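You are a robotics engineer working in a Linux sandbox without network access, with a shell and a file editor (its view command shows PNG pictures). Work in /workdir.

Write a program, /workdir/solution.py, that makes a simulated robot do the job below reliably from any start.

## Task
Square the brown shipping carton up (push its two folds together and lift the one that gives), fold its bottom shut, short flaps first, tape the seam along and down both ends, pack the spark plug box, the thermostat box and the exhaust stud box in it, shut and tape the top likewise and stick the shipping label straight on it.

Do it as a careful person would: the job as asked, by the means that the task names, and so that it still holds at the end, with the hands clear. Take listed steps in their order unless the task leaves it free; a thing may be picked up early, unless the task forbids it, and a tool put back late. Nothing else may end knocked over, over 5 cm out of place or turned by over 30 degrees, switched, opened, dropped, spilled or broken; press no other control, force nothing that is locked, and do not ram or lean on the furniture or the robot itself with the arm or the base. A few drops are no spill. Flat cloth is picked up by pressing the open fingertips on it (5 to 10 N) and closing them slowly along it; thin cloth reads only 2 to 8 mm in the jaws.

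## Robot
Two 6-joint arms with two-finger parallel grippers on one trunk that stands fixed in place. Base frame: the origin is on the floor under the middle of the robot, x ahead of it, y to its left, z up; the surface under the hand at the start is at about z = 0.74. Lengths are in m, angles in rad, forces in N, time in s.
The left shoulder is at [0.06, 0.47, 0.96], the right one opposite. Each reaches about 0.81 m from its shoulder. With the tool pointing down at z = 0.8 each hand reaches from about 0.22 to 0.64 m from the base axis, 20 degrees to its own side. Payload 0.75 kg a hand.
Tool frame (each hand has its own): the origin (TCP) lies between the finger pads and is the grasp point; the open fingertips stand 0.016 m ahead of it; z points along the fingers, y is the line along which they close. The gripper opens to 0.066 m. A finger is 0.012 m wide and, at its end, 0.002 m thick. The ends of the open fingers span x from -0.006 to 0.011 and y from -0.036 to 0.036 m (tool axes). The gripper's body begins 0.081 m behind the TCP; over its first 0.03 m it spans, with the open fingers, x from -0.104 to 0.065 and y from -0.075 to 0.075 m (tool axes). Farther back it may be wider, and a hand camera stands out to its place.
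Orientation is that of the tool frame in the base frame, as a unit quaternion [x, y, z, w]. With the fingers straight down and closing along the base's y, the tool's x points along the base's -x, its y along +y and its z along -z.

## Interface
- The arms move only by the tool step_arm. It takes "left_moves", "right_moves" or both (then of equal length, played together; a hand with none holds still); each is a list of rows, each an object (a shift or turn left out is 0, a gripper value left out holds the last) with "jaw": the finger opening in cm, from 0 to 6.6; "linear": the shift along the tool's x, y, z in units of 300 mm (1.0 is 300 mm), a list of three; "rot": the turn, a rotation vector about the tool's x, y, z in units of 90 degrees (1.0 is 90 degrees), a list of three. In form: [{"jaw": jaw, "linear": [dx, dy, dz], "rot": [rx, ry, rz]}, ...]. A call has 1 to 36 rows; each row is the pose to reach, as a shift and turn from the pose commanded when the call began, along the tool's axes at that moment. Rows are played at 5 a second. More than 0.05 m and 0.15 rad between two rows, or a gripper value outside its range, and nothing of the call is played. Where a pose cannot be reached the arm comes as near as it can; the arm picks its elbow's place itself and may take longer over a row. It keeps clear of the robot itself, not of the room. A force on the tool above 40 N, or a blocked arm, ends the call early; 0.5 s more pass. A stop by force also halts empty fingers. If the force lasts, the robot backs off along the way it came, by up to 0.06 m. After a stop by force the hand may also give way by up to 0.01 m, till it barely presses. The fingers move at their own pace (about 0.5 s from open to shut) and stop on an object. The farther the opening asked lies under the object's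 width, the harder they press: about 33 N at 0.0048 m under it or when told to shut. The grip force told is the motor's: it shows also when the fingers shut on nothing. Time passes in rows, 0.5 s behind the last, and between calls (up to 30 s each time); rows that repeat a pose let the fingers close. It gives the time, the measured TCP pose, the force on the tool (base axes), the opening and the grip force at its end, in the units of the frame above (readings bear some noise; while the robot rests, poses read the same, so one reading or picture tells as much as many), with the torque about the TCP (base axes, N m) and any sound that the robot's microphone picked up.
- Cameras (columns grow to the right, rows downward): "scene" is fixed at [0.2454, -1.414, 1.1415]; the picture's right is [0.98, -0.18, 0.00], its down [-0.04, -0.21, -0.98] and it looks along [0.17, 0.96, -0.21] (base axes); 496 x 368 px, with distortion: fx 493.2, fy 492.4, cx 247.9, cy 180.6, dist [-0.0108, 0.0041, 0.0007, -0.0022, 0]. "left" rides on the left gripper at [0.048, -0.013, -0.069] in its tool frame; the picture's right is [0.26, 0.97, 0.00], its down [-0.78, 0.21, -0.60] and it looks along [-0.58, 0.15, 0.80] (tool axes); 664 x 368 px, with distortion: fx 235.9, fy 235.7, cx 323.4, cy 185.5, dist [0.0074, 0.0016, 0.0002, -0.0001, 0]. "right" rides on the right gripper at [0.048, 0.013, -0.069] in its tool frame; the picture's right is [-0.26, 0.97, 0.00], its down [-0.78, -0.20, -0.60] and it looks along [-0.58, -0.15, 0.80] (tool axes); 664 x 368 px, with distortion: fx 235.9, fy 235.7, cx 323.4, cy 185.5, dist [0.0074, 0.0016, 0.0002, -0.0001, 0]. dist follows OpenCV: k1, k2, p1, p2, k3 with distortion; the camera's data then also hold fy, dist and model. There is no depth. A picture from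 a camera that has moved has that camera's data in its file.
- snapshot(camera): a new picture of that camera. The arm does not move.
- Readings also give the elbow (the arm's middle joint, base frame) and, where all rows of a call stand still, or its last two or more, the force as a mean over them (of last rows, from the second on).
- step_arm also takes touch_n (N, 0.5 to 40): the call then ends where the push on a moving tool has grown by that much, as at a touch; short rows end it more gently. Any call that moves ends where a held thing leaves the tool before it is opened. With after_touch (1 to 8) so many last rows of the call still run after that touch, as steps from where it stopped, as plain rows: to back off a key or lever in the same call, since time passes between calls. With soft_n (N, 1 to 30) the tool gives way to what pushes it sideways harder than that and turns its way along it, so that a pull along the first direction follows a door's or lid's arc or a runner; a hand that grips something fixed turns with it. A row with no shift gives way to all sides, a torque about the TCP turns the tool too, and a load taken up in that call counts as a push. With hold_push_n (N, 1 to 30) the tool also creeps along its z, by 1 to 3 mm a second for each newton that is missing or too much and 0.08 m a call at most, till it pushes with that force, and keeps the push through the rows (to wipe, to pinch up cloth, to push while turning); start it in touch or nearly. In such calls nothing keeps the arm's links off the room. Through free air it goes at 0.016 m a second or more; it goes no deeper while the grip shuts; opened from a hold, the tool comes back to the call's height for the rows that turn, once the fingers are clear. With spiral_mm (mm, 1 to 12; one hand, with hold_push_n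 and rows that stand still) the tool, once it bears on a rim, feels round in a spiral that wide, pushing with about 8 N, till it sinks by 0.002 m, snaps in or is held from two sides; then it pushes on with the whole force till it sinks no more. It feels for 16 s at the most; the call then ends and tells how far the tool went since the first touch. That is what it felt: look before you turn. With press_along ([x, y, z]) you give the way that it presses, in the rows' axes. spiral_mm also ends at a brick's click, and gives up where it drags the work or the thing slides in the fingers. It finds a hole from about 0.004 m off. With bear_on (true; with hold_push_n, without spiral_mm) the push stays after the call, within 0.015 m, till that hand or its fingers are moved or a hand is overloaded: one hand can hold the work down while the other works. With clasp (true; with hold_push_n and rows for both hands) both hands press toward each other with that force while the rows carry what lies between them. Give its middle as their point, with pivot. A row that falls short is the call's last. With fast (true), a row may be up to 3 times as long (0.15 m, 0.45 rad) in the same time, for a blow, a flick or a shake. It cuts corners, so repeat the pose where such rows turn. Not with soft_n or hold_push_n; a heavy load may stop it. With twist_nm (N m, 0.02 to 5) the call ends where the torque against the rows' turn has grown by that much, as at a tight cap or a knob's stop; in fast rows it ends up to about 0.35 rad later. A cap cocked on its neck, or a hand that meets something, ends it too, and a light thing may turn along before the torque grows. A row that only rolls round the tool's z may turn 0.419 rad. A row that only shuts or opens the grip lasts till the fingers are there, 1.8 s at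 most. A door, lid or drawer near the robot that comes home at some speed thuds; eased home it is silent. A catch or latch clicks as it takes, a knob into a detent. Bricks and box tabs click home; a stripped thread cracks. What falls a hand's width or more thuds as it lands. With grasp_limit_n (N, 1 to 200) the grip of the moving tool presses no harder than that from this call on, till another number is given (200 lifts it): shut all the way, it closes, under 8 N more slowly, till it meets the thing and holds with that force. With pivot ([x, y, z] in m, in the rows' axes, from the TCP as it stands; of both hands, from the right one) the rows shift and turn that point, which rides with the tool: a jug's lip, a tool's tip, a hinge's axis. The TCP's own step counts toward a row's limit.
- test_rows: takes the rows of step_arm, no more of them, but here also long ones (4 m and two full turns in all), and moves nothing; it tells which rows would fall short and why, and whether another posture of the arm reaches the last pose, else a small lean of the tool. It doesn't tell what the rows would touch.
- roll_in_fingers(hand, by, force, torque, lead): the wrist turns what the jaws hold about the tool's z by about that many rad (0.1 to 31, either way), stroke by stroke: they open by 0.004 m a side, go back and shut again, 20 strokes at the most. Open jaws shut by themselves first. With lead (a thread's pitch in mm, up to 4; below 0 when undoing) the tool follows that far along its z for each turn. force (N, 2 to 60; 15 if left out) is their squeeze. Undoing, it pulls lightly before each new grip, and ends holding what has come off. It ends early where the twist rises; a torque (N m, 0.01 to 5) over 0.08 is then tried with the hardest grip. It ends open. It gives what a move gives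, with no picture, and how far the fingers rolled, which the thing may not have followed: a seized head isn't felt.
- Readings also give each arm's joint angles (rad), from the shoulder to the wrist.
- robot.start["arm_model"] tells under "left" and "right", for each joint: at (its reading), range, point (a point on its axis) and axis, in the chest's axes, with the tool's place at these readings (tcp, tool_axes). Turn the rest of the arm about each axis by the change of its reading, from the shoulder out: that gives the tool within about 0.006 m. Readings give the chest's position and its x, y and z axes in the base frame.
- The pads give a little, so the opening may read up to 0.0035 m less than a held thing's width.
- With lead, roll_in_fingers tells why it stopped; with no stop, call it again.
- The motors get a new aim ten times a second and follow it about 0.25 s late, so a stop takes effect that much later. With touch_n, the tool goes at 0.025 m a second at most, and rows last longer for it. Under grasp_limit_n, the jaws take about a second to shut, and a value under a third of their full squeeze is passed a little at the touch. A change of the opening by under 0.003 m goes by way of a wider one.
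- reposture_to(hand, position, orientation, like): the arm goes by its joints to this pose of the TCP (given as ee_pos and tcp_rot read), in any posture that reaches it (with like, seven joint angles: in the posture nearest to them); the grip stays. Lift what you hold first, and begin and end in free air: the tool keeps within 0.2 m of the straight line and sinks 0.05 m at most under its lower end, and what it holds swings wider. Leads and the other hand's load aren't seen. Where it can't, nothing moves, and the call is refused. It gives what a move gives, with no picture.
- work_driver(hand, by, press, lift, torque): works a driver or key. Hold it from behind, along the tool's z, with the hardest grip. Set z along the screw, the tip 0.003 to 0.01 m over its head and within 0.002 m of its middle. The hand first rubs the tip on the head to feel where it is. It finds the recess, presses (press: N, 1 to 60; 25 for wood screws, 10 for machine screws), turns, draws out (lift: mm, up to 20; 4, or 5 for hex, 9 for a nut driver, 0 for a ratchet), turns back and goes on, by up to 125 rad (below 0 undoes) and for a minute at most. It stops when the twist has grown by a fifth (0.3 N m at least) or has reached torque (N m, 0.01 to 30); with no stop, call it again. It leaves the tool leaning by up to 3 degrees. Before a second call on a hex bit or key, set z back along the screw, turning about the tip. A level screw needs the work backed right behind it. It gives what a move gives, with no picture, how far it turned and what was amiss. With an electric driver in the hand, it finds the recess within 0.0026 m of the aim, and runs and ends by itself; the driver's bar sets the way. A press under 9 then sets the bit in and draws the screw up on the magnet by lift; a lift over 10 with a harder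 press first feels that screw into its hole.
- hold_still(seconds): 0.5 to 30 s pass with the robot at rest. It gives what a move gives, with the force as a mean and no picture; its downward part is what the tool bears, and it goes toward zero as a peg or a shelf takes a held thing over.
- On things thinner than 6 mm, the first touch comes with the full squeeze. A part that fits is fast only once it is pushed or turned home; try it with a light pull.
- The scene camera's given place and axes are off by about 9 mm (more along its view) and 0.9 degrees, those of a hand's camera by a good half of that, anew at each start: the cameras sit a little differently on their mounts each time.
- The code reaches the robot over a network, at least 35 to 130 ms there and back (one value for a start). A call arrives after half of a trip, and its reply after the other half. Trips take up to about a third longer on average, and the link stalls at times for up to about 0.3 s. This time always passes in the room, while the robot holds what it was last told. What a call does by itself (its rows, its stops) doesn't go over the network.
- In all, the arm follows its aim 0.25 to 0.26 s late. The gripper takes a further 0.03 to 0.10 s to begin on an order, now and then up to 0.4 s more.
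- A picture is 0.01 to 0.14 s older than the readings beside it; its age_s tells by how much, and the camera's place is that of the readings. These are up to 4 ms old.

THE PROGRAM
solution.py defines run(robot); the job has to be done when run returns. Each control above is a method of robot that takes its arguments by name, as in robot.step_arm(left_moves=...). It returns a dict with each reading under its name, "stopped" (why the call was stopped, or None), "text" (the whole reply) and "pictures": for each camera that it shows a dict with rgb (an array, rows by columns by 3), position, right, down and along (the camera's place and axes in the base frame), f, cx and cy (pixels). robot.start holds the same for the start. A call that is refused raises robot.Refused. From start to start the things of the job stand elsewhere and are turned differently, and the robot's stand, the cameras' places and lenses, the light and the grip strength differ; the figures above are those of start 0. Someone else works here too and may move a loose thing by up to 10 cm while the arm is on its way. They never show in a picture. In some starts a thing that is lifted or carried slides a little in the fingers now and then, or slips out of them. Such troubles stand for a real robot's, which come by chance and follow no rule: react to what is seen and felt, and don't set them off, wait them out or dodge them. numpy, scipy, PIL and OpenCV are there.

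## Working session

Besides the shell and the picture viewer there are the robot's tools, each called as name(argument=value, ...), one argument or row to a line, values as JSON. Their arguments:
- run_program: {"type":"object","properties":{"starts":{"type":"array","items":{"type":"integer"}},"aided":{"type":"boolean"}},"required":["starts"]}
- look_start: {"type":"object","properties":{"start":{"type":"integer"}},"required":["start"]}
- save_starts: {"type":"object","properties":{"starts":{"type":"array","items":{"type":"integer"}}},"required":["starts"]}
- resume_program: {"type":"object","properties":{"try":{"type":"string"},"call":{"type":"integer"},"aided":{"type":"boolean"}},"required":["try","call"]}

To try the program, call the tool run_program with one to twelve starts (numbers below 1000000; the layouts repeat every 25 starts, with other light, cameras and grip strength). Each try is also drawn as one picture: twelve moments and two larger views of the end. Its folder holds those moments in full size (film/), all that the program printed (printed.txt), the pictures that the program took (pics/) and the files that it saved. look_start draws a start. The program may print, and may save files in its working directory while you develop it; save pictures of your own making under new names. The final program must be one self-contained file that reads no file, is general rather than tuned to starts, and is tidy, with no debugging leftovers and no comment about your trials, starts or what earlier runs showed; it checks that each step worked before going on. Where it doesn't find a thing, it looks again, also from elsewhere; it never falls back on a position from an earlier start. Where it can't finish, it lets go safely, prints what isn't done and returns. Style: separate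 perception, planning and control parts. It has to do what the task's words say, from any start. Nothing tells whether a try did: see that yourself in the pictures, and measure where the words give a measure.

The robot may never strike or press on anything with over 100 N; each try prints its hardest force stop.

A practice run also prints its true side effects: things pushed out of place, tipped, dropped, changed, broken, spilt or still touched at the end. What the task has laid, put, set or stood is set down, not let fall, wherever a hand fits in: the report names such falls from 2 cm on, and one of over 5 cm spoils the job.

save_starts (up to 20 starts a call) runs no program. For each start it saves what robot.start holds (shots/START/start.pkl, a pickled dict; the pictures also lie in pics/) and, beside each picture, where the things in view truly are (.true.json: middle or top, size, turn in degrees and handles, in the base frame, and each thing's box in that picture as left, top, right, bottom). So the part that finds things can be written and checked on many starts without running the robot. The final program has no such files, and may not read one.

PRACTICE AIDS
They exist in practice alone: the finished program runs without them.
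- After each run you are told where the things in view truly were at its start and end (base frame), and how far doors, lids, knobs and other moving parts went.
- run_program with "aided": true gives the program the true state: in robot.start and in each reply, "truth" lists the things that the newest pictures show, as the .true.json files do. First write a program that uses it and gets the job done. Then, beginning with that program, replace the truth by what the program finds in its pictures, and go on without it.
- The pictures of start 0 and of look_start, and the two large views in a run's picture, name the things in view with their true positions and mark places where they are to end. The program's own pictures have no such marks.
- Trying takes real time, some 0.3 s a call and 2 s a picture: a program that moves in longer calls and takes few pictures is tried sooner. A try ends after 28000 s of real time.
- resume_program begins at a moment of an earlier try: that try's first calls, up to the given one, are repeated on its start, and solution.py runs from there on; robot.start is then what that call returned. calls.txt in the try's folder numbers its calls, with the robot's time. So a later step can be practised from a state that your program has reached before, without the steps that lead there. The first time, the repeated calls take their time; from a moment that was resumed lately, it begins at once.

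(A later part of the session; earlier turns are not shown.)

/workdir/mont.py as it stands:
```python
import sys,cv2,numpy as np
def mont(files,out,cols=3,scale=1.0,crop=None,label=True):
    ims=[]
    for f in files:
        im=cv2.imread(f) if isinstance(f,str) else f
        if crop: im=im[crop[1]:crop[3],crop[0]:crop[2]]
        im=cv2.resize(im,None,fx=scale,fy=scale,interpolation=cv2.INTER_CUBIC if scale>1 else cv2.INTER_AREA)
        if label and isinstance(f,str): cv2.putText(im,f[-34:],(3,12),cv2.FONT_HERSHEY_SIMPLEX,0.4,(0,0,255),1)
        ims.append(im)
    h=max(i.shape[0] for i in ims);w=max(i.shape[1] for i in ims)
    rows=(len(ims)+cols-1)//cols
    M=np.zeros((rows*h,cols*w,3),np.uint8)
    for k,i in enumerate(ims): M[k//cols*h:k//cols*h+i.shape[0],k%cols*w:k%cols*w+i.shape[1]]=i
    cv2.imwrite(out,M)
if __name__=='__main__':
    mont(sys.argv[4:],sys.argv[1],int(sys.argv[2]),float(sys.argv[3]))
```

```bash
cd /workdir; mkdir -p dev; cat > dev/kin.py <<'E'
import numpy as np
from scipy.spatial.transform import Rotation as Rot
SIDE={'left':-1.0,'right':1.0}
SH={'left':np.array([0.06,0.47,0.96]),'right':np.array([0.06,-0.47,0.96])}
LO=np.array([-3.054,-1.815,0.035,-3.054,-1.8326,-3.054]);HI=np.array([3.054,1.2217,3.1067,3.054,2.199,3.054])
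def rx(a):c,s=np.cos(a),np.sin(a);return np.array([[1,0,0],[0,c,-s],[0,s,c]])
def ry(a):c,s=np.cos(a),np.sin(a);return np.array([[c,0,s],[0,1,0],[-s,0,c]])
def rz(a):c,s=np.cos(a),np.sin(a);return np.array([[c,-s,0],[s,c,0],[0,0,1]])
UP=np.array([0.0596,0,0.3]);FORE=0.3;HAND=0.2
M=np.diag([1.,-1,1])
def fk(h,q,full=False):
    R=rz(q[0])@ry(q[1]);e=R@UP
    R=R@ry(q[2]-np.pi/2);w=e+R[:,0]*FORE
    R=R@rx(q[3])@ry(q[4])@rx(q[5])@ry(np.pi/2);p=w+R[:,2]*HAND
    if h=='left':R=M@R@M;p=M@p;e=M@e;w=M@w
    if full:return p+SH[h],R,e+SH[h],w+SH[h]
    return p+SH[h],R
def ik(h,p,R,near=None):
    p=np.array(p)-SH[h]
    if h=='left':R=M@R@M;p=M@p
    w=p-R[:,2]*HAND;q0=np.arctan2(w[1],w[0]);r=np.hypot(w[0],w[1]);d=np.hypot(r,w[2]);a=np.linalg.norm(UP)
    if d>a+FORE-1e-4:return None
    el=np.arctan2(w[2],r)+np.arccos((a*a+d*d-FORE**2)/(2*a*d))
    q1=np.arctan2(UP[2],UP[0])-el
    f=np.arctan2(a*np.sin(el)-w[2],r-a*np.cos(el));q2=f+np.pi/2-q1
    W=(rz(q0)@ry(f)).T@R@ry(-np.pi/2)
    out=[]
    for s in(1,-1):
        q4=s*np.arccos(np.clip(W[0,0],-1,1));q3=np.arctan2(s*W[1,0],-s*W[2,0]);q5=np.arctan2(s*W[0,1],s*W[0,2])
        q=np.array([q0,q1,q2,q3,q4,q5])
        if (q>LO).all() and (q<HI).all():out.append(q)
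    if not out:return None
    return min(out,key=(lambda q:abs(q[3])) if near is None else (lambda q:np.abs(q-near).sum()))
def q6(a):return np.array([a[0],a[1],a[3],a[4],a[5],a[6]])
E
python3 -c "
import sys;sys.path.insert(0,'dev')
from kin import *
import pickle
s=pickle.load(open('shots/0/start.pkl','rb'))
for h in SH:
    m=s['arm_model'][h]
    def fk2(a):
        p=np.array(m['tcp']);R=np.array(m['tool_axes']).T
        for j in range(6,-1,-1):
            Q=Rot.from_rotvec(np.array(m['axis'][j])*(a[j]-m['at'][j])).as_matrix();c=np.array(m['point'][j])
            p=c+Q@(p-c);R=Q@R
        return p+[0,0,.96],R
    for k in range(3):
        a=np.array(m['at'])+np.random.randn(7)*.4;a[2]=0
        p,R=fk2(a);p1,R1=fk(h,q6(a));print(h,np.round(p-p1,4),np.abs(R-R1).max().round(4),None if ik(h,p1,R1,q6(a)) is None else np.abs(ik(h,p1,R1,q6(a))-q6(a)).max())
"
cat > dev/base0.py <<'E'
import time,pickle,os
np.set_printoptions(precision=4,suppress=True,linewidth=200)
def unit(v):v=np.array(v,float);return v/np.linalg.norm(v)
def frame(z,y=None,x=None):
    z=unit(z)
    if y is not None:
        x=unit(np.cross(y,z));y=np.cross(z,x)
    else:
        y=unit(np.cross(z,x));x=np.cross(y,z)
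    return np.c_[x,y,z]
DOWN=frame([0,0,-1],[0,1,0])
class Bot:
    def __init__(s,robot,cmd=None):
        s.r=robot;s.last=robot.start;s.log=[];s.n=0
        s.cmd=cmd or {h:s.meas(h) for h in SH};s.jaw={h:6.6 for h in SH}
    def meas(s,h):return np.array(s.last[h+'_ee_pos']),Rot.from_quat(s.last[h+'_tcp_rot']).as_matrix()
    def q(s,h):return q6(s.last[h+'_joint angles'])
    def rec(s,kind,r):
        s.n+=1
        s.log.append(dict(n=s.n,kind=kind,r=r,cmd={h:(s.cmd[h][0].copy(),s.cmd[h][1].copy()) for h in SH}))
    def rows(s,h,poses):
        p0,R0=s.cmd[h]
        return [dict(jaw=float(j),linear=(R0.T@(p-p0)/0.3).tolist(),rot=(Rot.from_matrix(R0.T@R).as_rotvec()/(np.pi/2)).tolist()) for p,R,j in poses]
    def play(s,paths,**kw):
        n=max(len(v) for v in paths.values())
        paths={h:v+[v[-1]]*(n-len(v)) for h,v in paths.items()}
        for i in range(0,n,36):
            r=s.r.step_arm(**{h+'_moves':s.rows(h,v[i:i+36]) for h,v in paths.items()},**kw);s.last=r
            for h,v in paths.items():
                p,R,j=v[i:i+36][-1];s.cmd[h]=(np.array(p),R);s.jaw[h]=j
            s.rec('step',r)
            if r['stopped']:
                print('STOP',r['stopped'])
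                for h in paths:s.cmd[h]=s.meas(h)
                break
        return r
    def line(s,a,b,step=0.03,ang=0.12,n=None):
        (p0,R0,j0),(p1,R1,j1)=a,b;w=Rot.from_matrix(R0.T@R1).as_rotvec();p1=np.array(p1,float)
        n=n or max(1,int(np.ceil(max(np.linalg.norm(p1-p0)/step,np.linalg.norm(w)/ang))))
        return [(p0+(p1-p0)*k/n,R0@Rot.from_rotvec(w*k/n).as_matrix(),j1) for k in range(1,n+1)]
    def cur(s,h):return (*s.cmd[h],s.jaw[h])
    def go(s,h,p=None,R=None,jaw=None,step=0.03,ang=0.12,hold=0,**kw):
        a=s.cur(h);b=(a[0] if p is None else p,a[1] if R is None else R,a[2] if jaw is None else jaw)
        L=s.line(a,b,step,ang);return s.play({h:L+[L[-1]]*hold},**kw)
    def snap(s,c):
        r=s.r.snapshot(camera=c);s.rec('snap',r);return r
    def st(s,h,tag=''):
        p,R=s.meas(h);print(s.n,tag,h[0],'p',p,'err',np.round((p-s.cmd[h][0])*1e3,1),np.round(np.degrees(Rot.from_matrix(R@s.cmd[h][1].T).as_rotvec()),1),'F',s.last[h+'_wrist_force'],'w',s.last[h+'_gripper_width'],s.last[h+'_grasp_force'])
    def save(s):pickle.dump(s.log,open('log.pkl','wb'))
CAMP={'left':np.array([0.048,-0.013,-0.0695]),'right':np.array([0.048,0.013,-0.0695])}
E
cat > dev/e1.py <<'E'
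def run(robot):
    b=Bot(robot);print(os.getcwd(),os.listdir('.'),[a for a in dir(robot) if a[0]!='_'])
    try:
        t=time.time();r=b.go('right',[0.36,-0.45,1.0],DOWN);print(time.time()-t,r.keys(),r['pictures'].keys(),r['text']);b.st('right')
        t=time.time();r=b.snap('right');print(time.time()-t,r.keys(),r['text'])
        g=np.array([0.49,-0.565,0.77])
        for d,pitch,yaw in [([0.0,0,0.16],35,0),([0.04,0,0.09],35,0),([-0.08,0,0.10],10,0),([0.04,0.07,0.07],0,-90),([0.04,-0.08,0.07],0,90),([0.06,0.12,0.03],-15,-100),([0.06,-0.12,0.03],-15,100),([0.13,0.05,0.04],0,-150)]:
            R=rz(np.radians(yaw))@ry(np.radians(pitch))@DOWN;p=g+d
            print(ik('right',p,R))
            if ik('right',p,R) is None:continue
            c=b.cmd['right'][0].copy();c[2]=0.9;b.go('right',c);b.go('right',[p[0],p[1],0.9],R)
            r=b.go('right',p,R);b.st('right');b.snap('right')
        c=b.cmd['right'][0].copy();c[2]=0.95;b.go('right',c)
        b.go('right',[0.45,-0.3,0.98],ry(np.radians(-20))@DOWN);b.snap('right')
        for p,yaw,pitch in [([0.46,0.08,0.9],-25,-15),([0.5,0.15,0.84],-60,-30)]:
            R=rz(np.radians(yaw))@ry(np.radians(pitch))@DOWN;print(ik('left',p,R))
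            b.go('left',p,R);b.st('left');r=b.snap('left')
        print(r.get('truth'))
        r=robot.test_rows(left_moves=[dict(linear=[0,0,2.])]);print(r)
    finally:b.save()
E
cat dev/kin.py dev/base0.py dev/e1.py > solution.py
```

```text
left [0.     0.0001 0.0002] 0.001 2.220446049250313e-16
left [-0.0001  0.0001  0.0002] 0.001 1.3322676295501878e-15
left [-0.      0.0002  0.0002] 0.0012 4.440892098500626e-16
right [0.0001 0.0001 0.0002] 0.0008 4.440892098500626e-16
right [0.0002 0.     0.0002] 0.0008 4.440892098500626e-16
right [ 0.     -0.0001  0.0002] 0.0011 4.440892098500626e-16
```

run_program(
  starts=[10],
  aided=true,
)

```text
start 10: the program ran to its end; ended at 59 s after 42 calls; force stops 1, the hardest at 55 N; side effects: none; picture: runs/003_start10/film.png
truly, at the start (base frame, m): brown shipping carton middle [0.281, -0.167, 0.742], turned -86.0 degrees; spark plug box middle [0.444, 0.001, 0.76], turned 32.0 degrees; brown shipping carton inside top [0.236, -0.17, 0.818], turned -86.0 degrees; thermostat box middle [0.355, 0.22, 0.76], turned 39.0 degrees; exhaust stud box middle [0.31, 0.015, 0.755], turned -75.0 degrees; shipping label middle [0.589, 0.005, 0.815], turned -92.0 degrees; brown shipping carton back top flap middle [0.379, -0.311, 0.751], turned to 0.0 degrees (shut 90.0, open 0.0); brown shipping carton back wall middle [0.29, -0.316, 0.751], turned to 178.0 degrees (shut 90.0, open 0.0); brown shipping carton front top flap middle [0.369, -0.161, 0.742], turned to 0.0 degrees (shut 90.0, open 0.0); brown shipping carton left top flap middle [0.363, -0.126, 0.748], turned to 0.0 degrees (shut 90.0, open 0.0); brown shipping carton back bottom flap middle [0.202, -0.322, 0.751], turned to 0.0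 degrees (shut 90.0, open 0.0); brown shipping carton left wall middle [0.278, -0.132, 0.748], turned to 2.0 degrees (shut 90.0, open 0.0); brown shipping carton front bottom flap middle [0.192, -0.173, 0.742], turned to 0.0 degrees (shut 90.0, open 0.0); brown shipping carton left bottom flap middle [0.194, -0.137, 0.748], turned to 0.0 degrees (shut 90.0, open 0.0); label feeder middle [0.622, 0.003, 0.777], turned -92.0 degrees; red tape gun middle [0.404, -0.586, 0.769], turned 10.0 degrees
truly, at the end (base frame, m): spark plug box middle [0.444, 0.001, 0.76], turned 32.0 degrees; brown shipping carton inside top [0.236, -0.17, 0.818], turned -86.0 degrees; thermostat box middle [0.355, 0.22, 0.76], turned 39.0 degrees; exhaust stud box middle [0.31, 0.015, 0.755], turned -75.0 degrees; shipping label middle [0.589, 0.005, 0.815], turned -92.0 degrees; label feeder middle [0.622, 0.003, 0.777], turned -92.0 degrees; brown shipping carton back top flap middle [0.379, -0.311, 0.751], turned to 0.0 degrees (shut 90.0, open 0.0); brown shipping carton back wall middle [0.29, -0.316, 0.751], turned to 178.0 degrees (shut 90.0, open 0.0); brown shipping carton front top flap middle [0.369, -0.161, 0.742], turned to 0.0 degrees (shut 90.0, open 0.0); brown shipping carton left top flap middle [0.363, -0.126, 0.748], turned to 0.0 degrees (shut 90.0, open 0.0); brown shipping carton left wall middle [0.278, -0.132, 0.748], turned to 2.0 degrees (shut 90.0, open 0.0); brown shipping carton back bottom flap middle [0.202, -0.322, 0.751], turned to 0.0 degrees (shut 90.0, open 0.0); red tape gun middle [0.416, -0.591, 0.769], turned 17.0 degrees; leaflet middle [0.764, -0.337, 0.873], turned -88.0 degrees; brown shipping carton front bottom flap middle [0.192, -0.173, 0.742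], turned to 0.0 degrees (shut 90.0, open 0.0); brown shipping carton left bottom flap middle [0.194, -0.137, 0.748], turned to 0.0 degrees (shut 90.0, open 0.0)
truly, parts that move: brown shipping carton back top flap turns from 90 (shut) to 0 (open) degrees: 0 at the start, 0 to 0 on the way, 0 at the end; brown shipping carton back wall turns from 90 (shut) to 0 (open) degrees: 178 at the start, 178 to 178 on the way, 178 at the end; brown shipping carton front top flap turns from 90 (shut) to 0 (open) degrees: 0 at the start, 0 to 0 on the way, 0 at the end; brown shipping carton left top flap turns from 90 (shut) to 0 (open) degrees: 0 at the start, 0 to 0 on the way, 0 at the end; brown shipping carton back bottom flap turns from 90 (shut) to 0 (open) degrees: 0 at the start, 0 to 0 on the way, 0 at the end; brown shipping carton left wall turns from 90 (shut) to 0 (open) degrees: 2 at the start, 2 to 2 on the way, 2 at the end; brown shipping carton front bottom flap turns from 90 (shut) to 0 (open) degrees: 0 at the start, 0 to 0 on the way, 0 at the end; brown shipping carton left bottom flap turns from 90 (shut) to 0 (open) degrees: 0 at the start, 0 to 0 on the way, 0 at the end
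.03], 'yaw': -75.0, 'tilt': 0, 'foot_top_z': [0.74, 0.77]}, {'name': 'shipping label', 'centre': [0.589, 0.005, 0.815], 'size': [0.064, 0.1, 0.0], 'yaw': -92.0, 'tilt': 0, 'foot_top_z': [0.814, 0.816]}, {'name': 'label feeder', 'centre': [0.622, 0.003, 0.777], 'size': [0.12, 0.118, 0.075], 'yaw': -92.0, 'tilt': 0, 'foot_top_z': [0.74, 0.815]}, {'name': 'brown shipping carton back top flap', 'centre': [0.379, -0.311, 0.751], 'handles': [[0.409, -0.309, 0.751]], 'moves': 'turns', 'axis': [-0.07, 1.0, 0.0], 'pivot': [0.341, -0.313, 0.751], 'now': 0.0, 'shut_open': [90.0, 0.0]}, {'name': 'brown shipping carton back wall', 'centre': [0.29, -0.316, 0.751], 'moves': 'turns', 'axis': [-1.0, -0.07, 0.0], 'pivot': [0.298, -0.426, 0.749], 'now': 178.0, 'shut_open': [90.0, 0.0]}, {'name': 'brown shipping carton front top flap', 'centre': [0.369, -0.161, 0.742], 'handles': [[0.399, -0.159, 0.742]], 'moves': 'turns', 'axis': [0.07, -1.0, 0.0], 'pivot': [0.331, -0.163, 0.742], 'now': 0.0, 'shut_open': [90.0, 0.0]}, {'name': 'brown shipping carton left top flap', 'centre': [0.363, -0.126, 0.748], 'handles': [[0.393, -0.124, 0.748]], 'moves': 'turns', 'axis': [-0.07, 1.0, -0.03], 'pivot': [0.325, -0.129, 0.748], 'now': 0.0, 'shut_open': [90.0, 0.0]}, {'name': 'brown shipping carton left wall', 'centre': [0.278, -0.132, 0.748], 'moves': 'turns', 'axis': [-1.0, -0.07, 0.0], 'pivot': [0.283, -0.207, 0.749], 'now': 2.0, 'shut_open': [90.0, 0.0]}, {'name': 'brown shipping carton back bottom flap', 'centre': [0.202, -0.322, 0.751], 'handles': [[0.174, -0.36, 0.751]], 'moves': 'turns', 'axis': [0.07, -1.0, 0.0], 'pivot': [0.24, -0.32, 0.751], 'now': 0.0, 'shut_open': [90.0, 0.0]}, {'name': 'red tape gun', 'centre': [0.416, -0.591, 0.769], 'size': [0.307, 0.125, 0.058], 'yaw': 17.0, 'tilt': 0, 'foot_top_z':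 [0.74, 0.798], 'handles': [[0.332, -0.634, 0.769]]}, {'name': 'leaflet', 'centre': [0.764, -0.337, 0.873], 'size': [0.42, 0.193, 0.265], 'yaw': -88.0, 'tilt': 0, 'foot_top_z': [0.74, 1.005]}, {'name': 'brown shipping carton front bottom flap', 'centre': [0.192, -0.173, 0.742], 'handles': [[0.16, -0.139, 0.742]], 'moves': 'turns', 'axis': [-0.07, 1.0, 0.0], 'pivot': [0.23, -0.17, 0.742], 'now': 0.0, 'shut_open': [90.0, 0.0]}, {'name': 'brown shipping carton left bottom flap', 'centre': [0.194, -0.137, 0.748], 'handles': [[0.165, -0.163, 0.749]], 'moves': 'turns', 'axis': [0.07, -1.0, 0.03], 'pivot': [0.232, -0.135, 0.748], 'now': 0.0, 'shut_open': [90.0, 0.0]}], 'pictures': {}}
```

```bash
cd /workdir; ls runs/003_start10 runs/003_start10/*/ | head -90 | tr '\n' ' '; cut -c1-900 runs/003_start10/printed.txt | head -70; head -12 runs/003_start10/calls.txt | cut -c1-300
```

```text
runs/003_start10: calls.txt film film.png log.pkl pics printed.txt solution.py  runs/003_start10/film/: 00_0s.png 01_5s.png 02_11s.png 03_11s.png 04_18s.png 05_26s.png 06_32s.png 07_40s.png 08_48s.png 09_48s.png 10_55s.png 11_59s.png  runs/003_start10/pics/: 000_left.json 000_left.png 000_right.json 000_right.png 000_scene.json 000_scene.png 002_right.json 002_right.png 007_right.json 007_right.png 011_right.json 011_right.png 016_right.json 016_right.png 021_right.json 021_right.png 026_right.json 026_right.png 031_right.json 031_right.png 036_right.json 036_right.png 041_right.json 041_right.png 045_right.json 045_right.png 047_left.json 047_left.png 049_left.json 049_left.png /workdir/runs/003_start10 ['.link', 'solution.py', 'printed.txt', 'pics'] ['Refused', 'start']
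1.8067166805267334 dict_keys(['stopped', 'text', 'time_s', 'left_ee_pos', 'left_tcp_rot', 'left_wrist_force', 'left_torque', 'left_gripper_width', 'left_grasp_force', 'left_joint angles', 'left_elbow', 'right_ee_pos', 'right_tcp_rot', 'right_wrist_force', 'right_torque', 'right_gripper_width', 'right_grasp_force', 'right_joint angles', 'right_elbow', "right joints allow a turn about the tool's z of", 'chest position', 'chest axes', 'truth', 'pictures']) dict_keys([]) time_s: 2.0
left_ee_pos: [0.339, 0.1021, 0.9968]
left_tcp_rot: [0.001, 1.0, 0.006, -0.004]
left_wrist_force: [-5.0, 6.3, -5.1]
left_torque: [-0.28, -0.21, -0.05]
left_gripper_width: 0.066
left_grasp_force: 0.0
left_joint angles: [0.922, 0.375, 0.0, 1.265, 0.0, 1.517, 0.92]
left_elbow: [0.1599, 0.338, 1.217]
right_ee_pos: [0.3608, -0.4474, 0.9965]
right_tcp_rot: [-0.001, 1.0, 0.003, -0.009]
right_wrist_force: [13.6, 1.1, 3.3]
right_torque: [-0.08, 0.25, -0.02]
right_gripper_width: 0.066
right_grasp_force: 0.0
right_joint angles: [0.07, -0.152, 0.0, 1.957, 0.007, 1.356, 0.066]
right_elbow: [0.073, -0.469, 1.2659]
right joints allow a turn about the tool's z of: [2.967, -2.967]
chest position: [0.0001, 0.0, 0.96]
chest axes: [[1.0, 0.0, 0.0], [0.0, 1.0, 0.0], [0.0, 0.0, 1.0]]
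1  r p [ 0.3608 -0.4474  0.9965] err [ 0.8  2.6 -3.5] [0.3 1.  0.1] F [13.6, 1.1, 3.3] w 0.066 0.0
0.9903402328491211 dict_keys(['stopped', 'text', 'taken', 'truth', 'pictures']) taken
[-0.1727  0.7896  0.8983 -0.1116  2.0549 -0.194 ]
5  r p [ 0.489  -0.5611  0.9173] err [ -1.    3.9 -12.7] [ 1.1  1.5 -0.1] F [-11.7, 2.2, -5.4] w 0.066 0.0
[-0.1611  1.0867  0.5609 -0.1065  2.0962 -0.1859]
9  r p [ 0.531  -0.5643  0.8626] err [1.  0.7 2.6] [ 0.6 -0.4  0. ] F [5.8, -1.7, 4.3] w 0.066 0.0
[-0.2421  0.2951  1.8491 -0.0453  1.1673 -0.2208]
13  r p [ 0.4131 -0.5623  0.8737] err [3.1 2.7 3.7] [ 0.7 -0.7  0.3] F [3.0, 0.1, 5.8] w 0.066 0.0
[-0.0531  0.5506  1.5227  0.      1.0683  1.5177]
17  r p [ 0.5323 -0.4933  0.8452] err [2.3 1.7 5.2] [ 0.8 -0.6 -0. ] F [3.9, -1.1, 5.5] w 0.066 0.1
[-0.3564  0.646   1.3496 -0.      1.1459 -1.9272]
21  r p [ 0.5336 -0.6425  0.8416] err [3.6 2.5 1.6] [ 0.7 -0.4  0. ] F [3.6, -0.9, 4.7] w 0.066 0.1
[ 0.1511  0.7325  1.3619 -0.2724  1.1469  2.0215]
25  r p [ 0.5495 -0.5594  0.8023] err [  -0.5 -114.4    2.3] [ -1.1 -10.9 -89. ] F [-18.1, 4.0, 2.1] w 0.066 0.1
[-0.4897  0.9569  0.9218  0.2073  1.4297 -2.2815]
29  r p [ 0.3145 -0.5647  0.7742] err [-235.5  120.3  -25.8] [ -0.3 -11.9 -88.8] F [-4.5, 1.7, 2.7] w 0.0658 0.0
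[-0.0802  0.9159  0.9438  0.      1.2819  2.5378]
STOP stopped in row 3 (right hand): the force on the tool passed its limit at 55 N (the readings are from after the stop); the commanded pose is now the measured one
33  r p [ 0.487 -0.634  0.757] err [0. 0. 0.] [0. 0. 0.] F [-5.2, 2.3, 6.8] w 0.066 0.1
[ 0.8062  0.6094  1.2268 -0.1073  1.063   0.4107]
38  l p [0.4563 0.0803 0.9057] err [-3.7  0.3  5.7] [-0.1  0.4  0.3] F [-12.1, 12.2, -0.4] w 0.066 0.0
[ 0.5393  0.5518  1.6256  0.4841  0.5498 -0.8707]
40  l p [0.4979 0.1476 0.8368] err [-2.1 -2.4 -3.2] [ 0.4  0.5 -0.1] F [9.0, -6.1, -1.0] w 0.066 0.1
[{'name': 'spark plug box', 'centre': [0.444, 0.001, 0.76], 'size': [0.048, 0.092, 0.04], 'yaw': 32.0, 'tilt': 0, 'foot_top_z': [0.74, 0.78]}, {'name': 'brown shipping carton inside', 'top': [0.236, -0.17, 0.818], 'size': [0.208, 0.138], 'yaw': -86.0}, {'name': 'thermostat box', 'centre': [0.355, 0.22, 0.76], 'size': [0.056, 0.07, 0.04], 'yaw': 39.0, 'tilt': 0, 'foot_top_z': [0.74, 0.78]}, {'name': 'exhaust stud box', 'centre': [0.31, 0.015, 0.755], 'size': [0.045, 0.075, 0.03], 'yaw': -75.0, 'tilt': 0, 'foot_top_z': [0.74, 0.77]}, {'name': 'shipping label', 'centre': [0.589, 0.005, 0.815], 'size': [0.064, 0.1, 0.0], 'yaw': -92.0, 'tilt': 0, 'foot_top_z': [0.814, 0.816]}, {'name': 'label feeder', 'centre': [0.622, 0.003, 0.777], 'size': [0.12, 0.118, 0.075], 'yaw': -92.0, 'tilt': 0, 'foot_top_z': [0.74, 0.815]}, {'name': 'brown shipping carton back top flap', 'centre': [0.379, -0.311, 0.
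{'stopped': None, 'text': 'left hand would fall short: row 1 (row 1: joint 2 at its end (1 is at the shoulder); short by 0.392 m and 0.0 rad; no clear posture reaches the last pose from here)', 'left hand would fall short': 'row 1 (row 1: joint 2 at its end (1 is at the shoulder); short by 0.392 m and 0.0 rad; no clear posture reaches the last pose from here)', 'truth': [{'name': 'spark plug box', 'centre': [0.444, 0.001, 0.76], 'size': [0.048, 0.092, 0.04], 'yaw': 32.0, 'tilt': 0, 'foot_top_z': [0.74, 0.78]}, {'name': 'brown shipping carton inside', 'top': [0.236, -0.17, 0.818], 'size': [0.208, 0.138], 'yaw': -86.0}, {'name': 'thermostat box', 'centre': [0.355, 0.22, 0.76], 'size': [0.056, 0.07, 0.04], 'yaw': 39.0, 'tilt': 0, 'foot_top_z': [0.74, 0.78]}, {'name': 'exhaust stud box', 'centre': [0.31, 0.015, 0.755], 'size': [0.045, 0.075, 0.03], 'yaw': -75.0, 'tilt': 0, 'foot_top_z': [0.7
1 2.0 s step_arm
2 2.1 s snapshot
3 3.5 s step_arm
4 5.3 s step_arm
5 6.3 s step_arm
6 6.4 s snapshot
7 7.5 s step_arm
8 8.5 s step_arm
9 9.5 s step_arm
10 9.6 s snapshot
11 10.6 s step_arm
12 12.3 s step_arm
```

View /workdir/runs/003_start10/film.png

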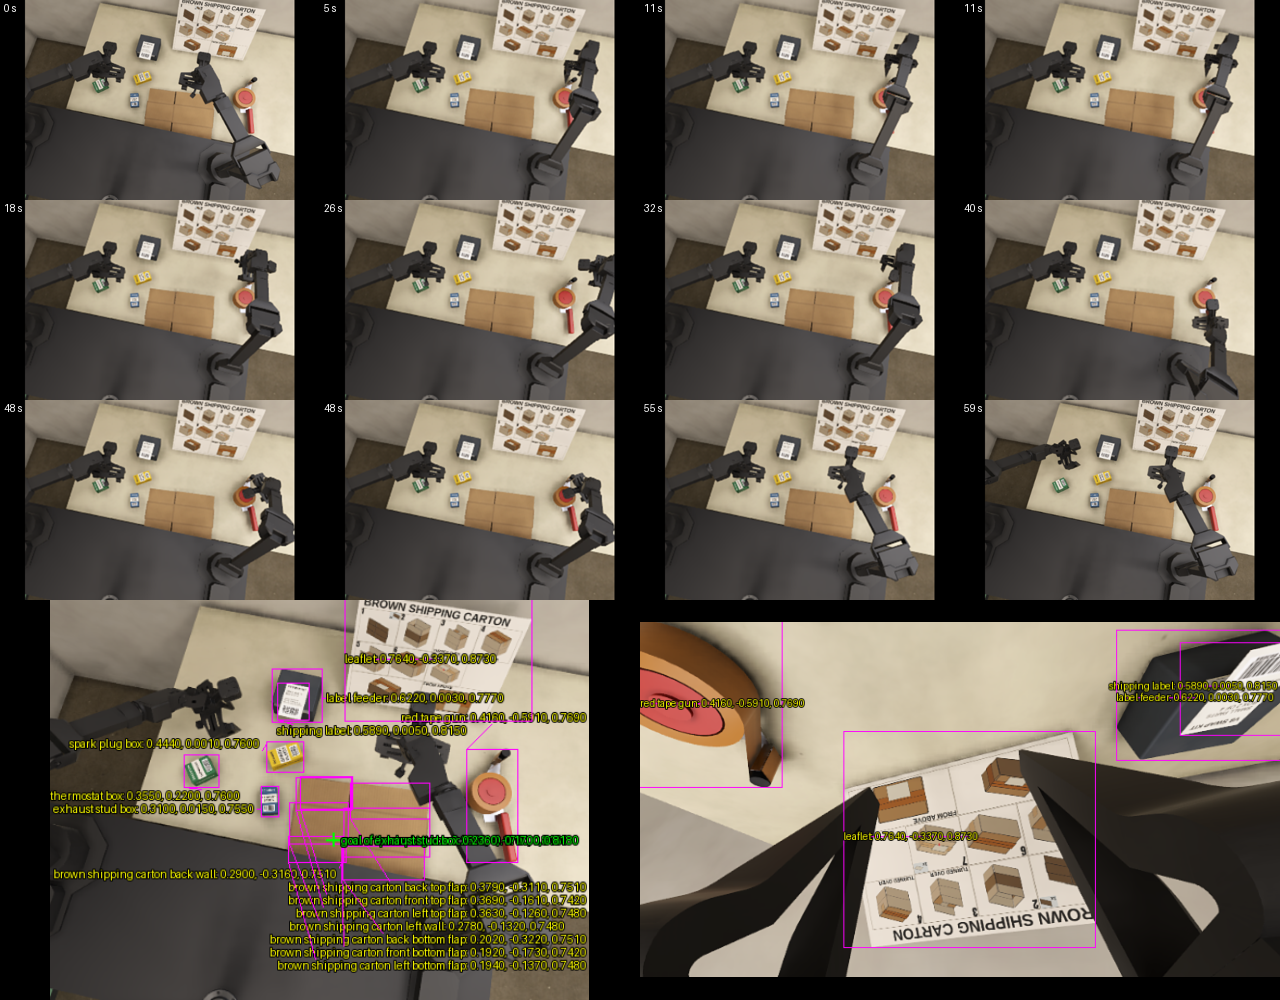

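```bash
cd /workdir; python3 -c "
import pickle
L=pickle.load(open('runs/003_start10/log.pkl','rb'))
base=set(L[0]['r'].keys())
for e in L:
    x={k:v for k,v in e['r'].items() if k not in base and k!='taken'}
    if x:print(e['n'],x)
"; python3 mont.py v/a.png 2 1.5 runs/003_start10/pics/0{07,11,16,21,26,31}_right.png runs/003_start10/pics/04[79]_left.png
```

```text
24 {'right hand out of reach, approached as far as the arm can': 'row 13 (row 13: joint 6 at its end (1 is at the shoulder); short by 0.007 m and 0.14 rad)'}
31 {'right hand out of reach, approached as far as the arm can': "row 1 (row 1: the arm can't take that pose from this posture; short by 0.008 m and 0.0 rad)"}
33 {'stops so far': '1, the hardest at 55 N', 'stopped in row 3 (right hand)': 'the force on the tool passed its limit at 55 N (the readings are from after the stop); the commanded pose is now the measured one'}
35 {'stops so far': '1, the hardest at 55 N'}
36 {'stops so far': '1, the hardest at 55 N'}
38 {"left joints allow a turn about the tool's z of": [3.316, -2.618], 'stops so far': '1, the hardest at 55 N'}
40 {"left joints allow a turn about the tool's z of": [2.094, -3.84], 'stops so far': '1, the hardest at 55 N'}
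```

View /workdir/v/a.png

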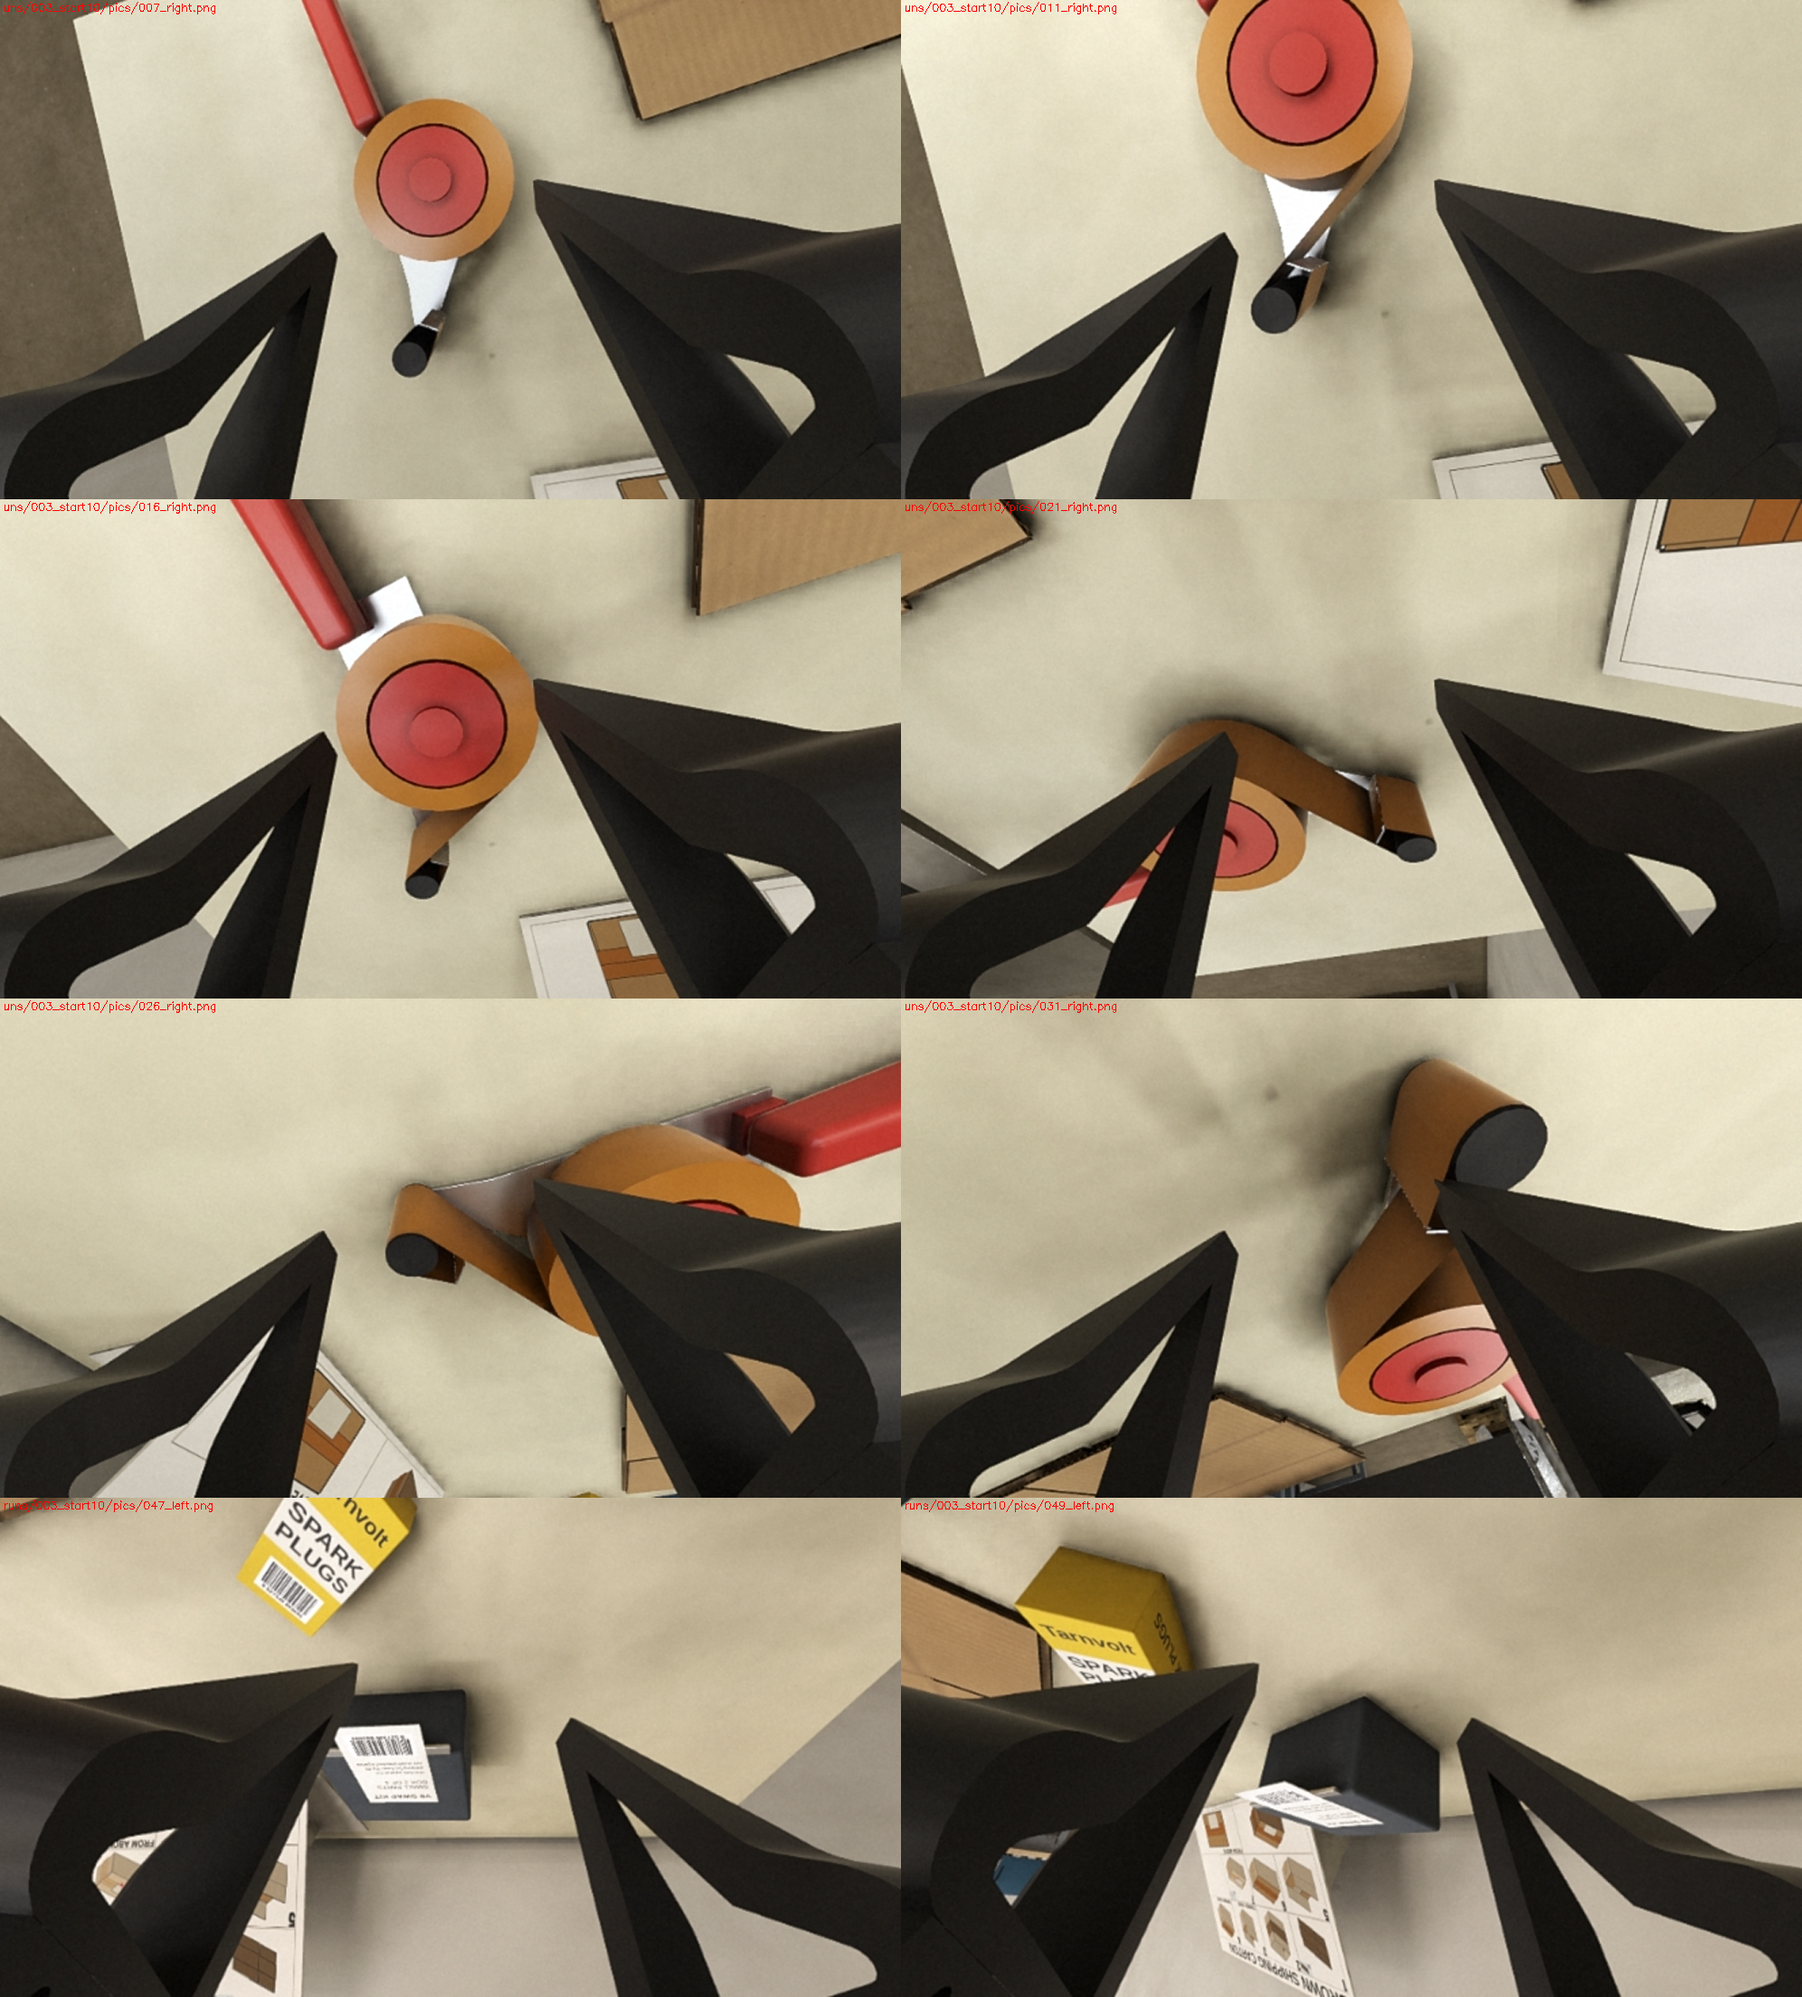

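```bash
cd /workdir; cat >> dev/base0.py <<'E'
import builtins
_f=open('out.txt','a')
def print(*a):builtins.print(*a,file=_f,flush=True)
def jpath(b,h,p,R,jaw=None,step=0.045,ang=0.14,a=None,q=None):
    a=a or b.cur(h);q0=ik(h,a[0],a[1],b.q(h) if q is None else q);q1=ik(h,p,R,q0);jaw=a[2] if jaw is None else jaw
    assert q0 is not None and q1 is not None,(h,p,q0,q1)
    n=1
    while True:
        P=[fk(h,q0+(q1-q0)*k/n) for k in range(n+1)]
        m=max(max(np.linalg.norm(u[0]-v[0])/step,Rot.from_matrix(u[1].T@v[1]).magnitude()/ang) for u,v in zip(P,P[1:]))
        if m<=1:break
        n=max(n+1,int(n*m))
    return [(p,R,jaw) for p,R in P[1:]]
def goj(b,jaw=None,**T):return b.play({h:jpath(b,h,*t[:2],jaw if len(t)<3 else t[2]) for h,t in T.items()})
_rec=Bot.rec
def rec(s,kind,r):
    _rec(s,kind,r)
    for k,v in r.items():
        if 'reach' in k or 'short' in k or 'sound' in k or 'clear' in k or 'left the' in k:print('!!',s.n,k,v)
Bot.rec=rec
def truth(r):return {x['name'].replace('brown shipping ','').replace('carton ',''):x for x in r['truth']}
E
cat > dev/e2.py <<'E'
def run(robot):
    b=Bot(robot);rng=np.random.default_rng(1)
    try:
        T=truth(robot.start);c=(np.array(T['left wall']['centre'])*.4+np.array(T['back wall']['centre'])*.6)
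        home={'left':([0.3,0.4,1.05],rz(-0.3)@DOWN),'right':([0.3,-0.6,1.05],DOWN)}
        for h in SH:
            goj(b,**home);k=0
            while k<22:
                az=np.arctan2(*(c-SH[h])[1::-1])
                R=rz(az+rng.uniform(-.7,.7))@ry(-rng.uniform(-.3,1.2))@rz(rng.uniform(-2.8,2.8))@DOWN
                d=R@unit([-0.33,0.1*SIDE[h]*-1,0.94]);p=c-d*rng.uniform(0.25,0.42)-R@CAMP[h]
                q=ik(h,p,R)
                if q is None or q[4]<0.3 or abs(q[3])>1.5 or abs(q[5])>2.8 or q[4]>2 or q[2]<0.6 or q[1]>1.1 or p[2]<0.9 or not 0.24<p[0]<0.5:continue
                if min(x[0][2] for x in jpath(b,h,p,R))<0.86 or max(x[0][0] for x in jpath(b,h,p,R))>0.52:continue
                goj(b,**{h:(p,R)});b.st(h);b.snap(h);k+=1
                if k%4==0:b.snap('scene')
            b.go(h,jaw=3.3,hold=3);b.snap(h);b.st(h);b.go(h,jaw=0,hold=3);b.snap(h);b.st(h);b.go(h,jaw=6.6)
    finally:b.save()
E
cat dev/kin.py dev/base0.py dev/e2.py > solution.py
```

```text
(no output)
```

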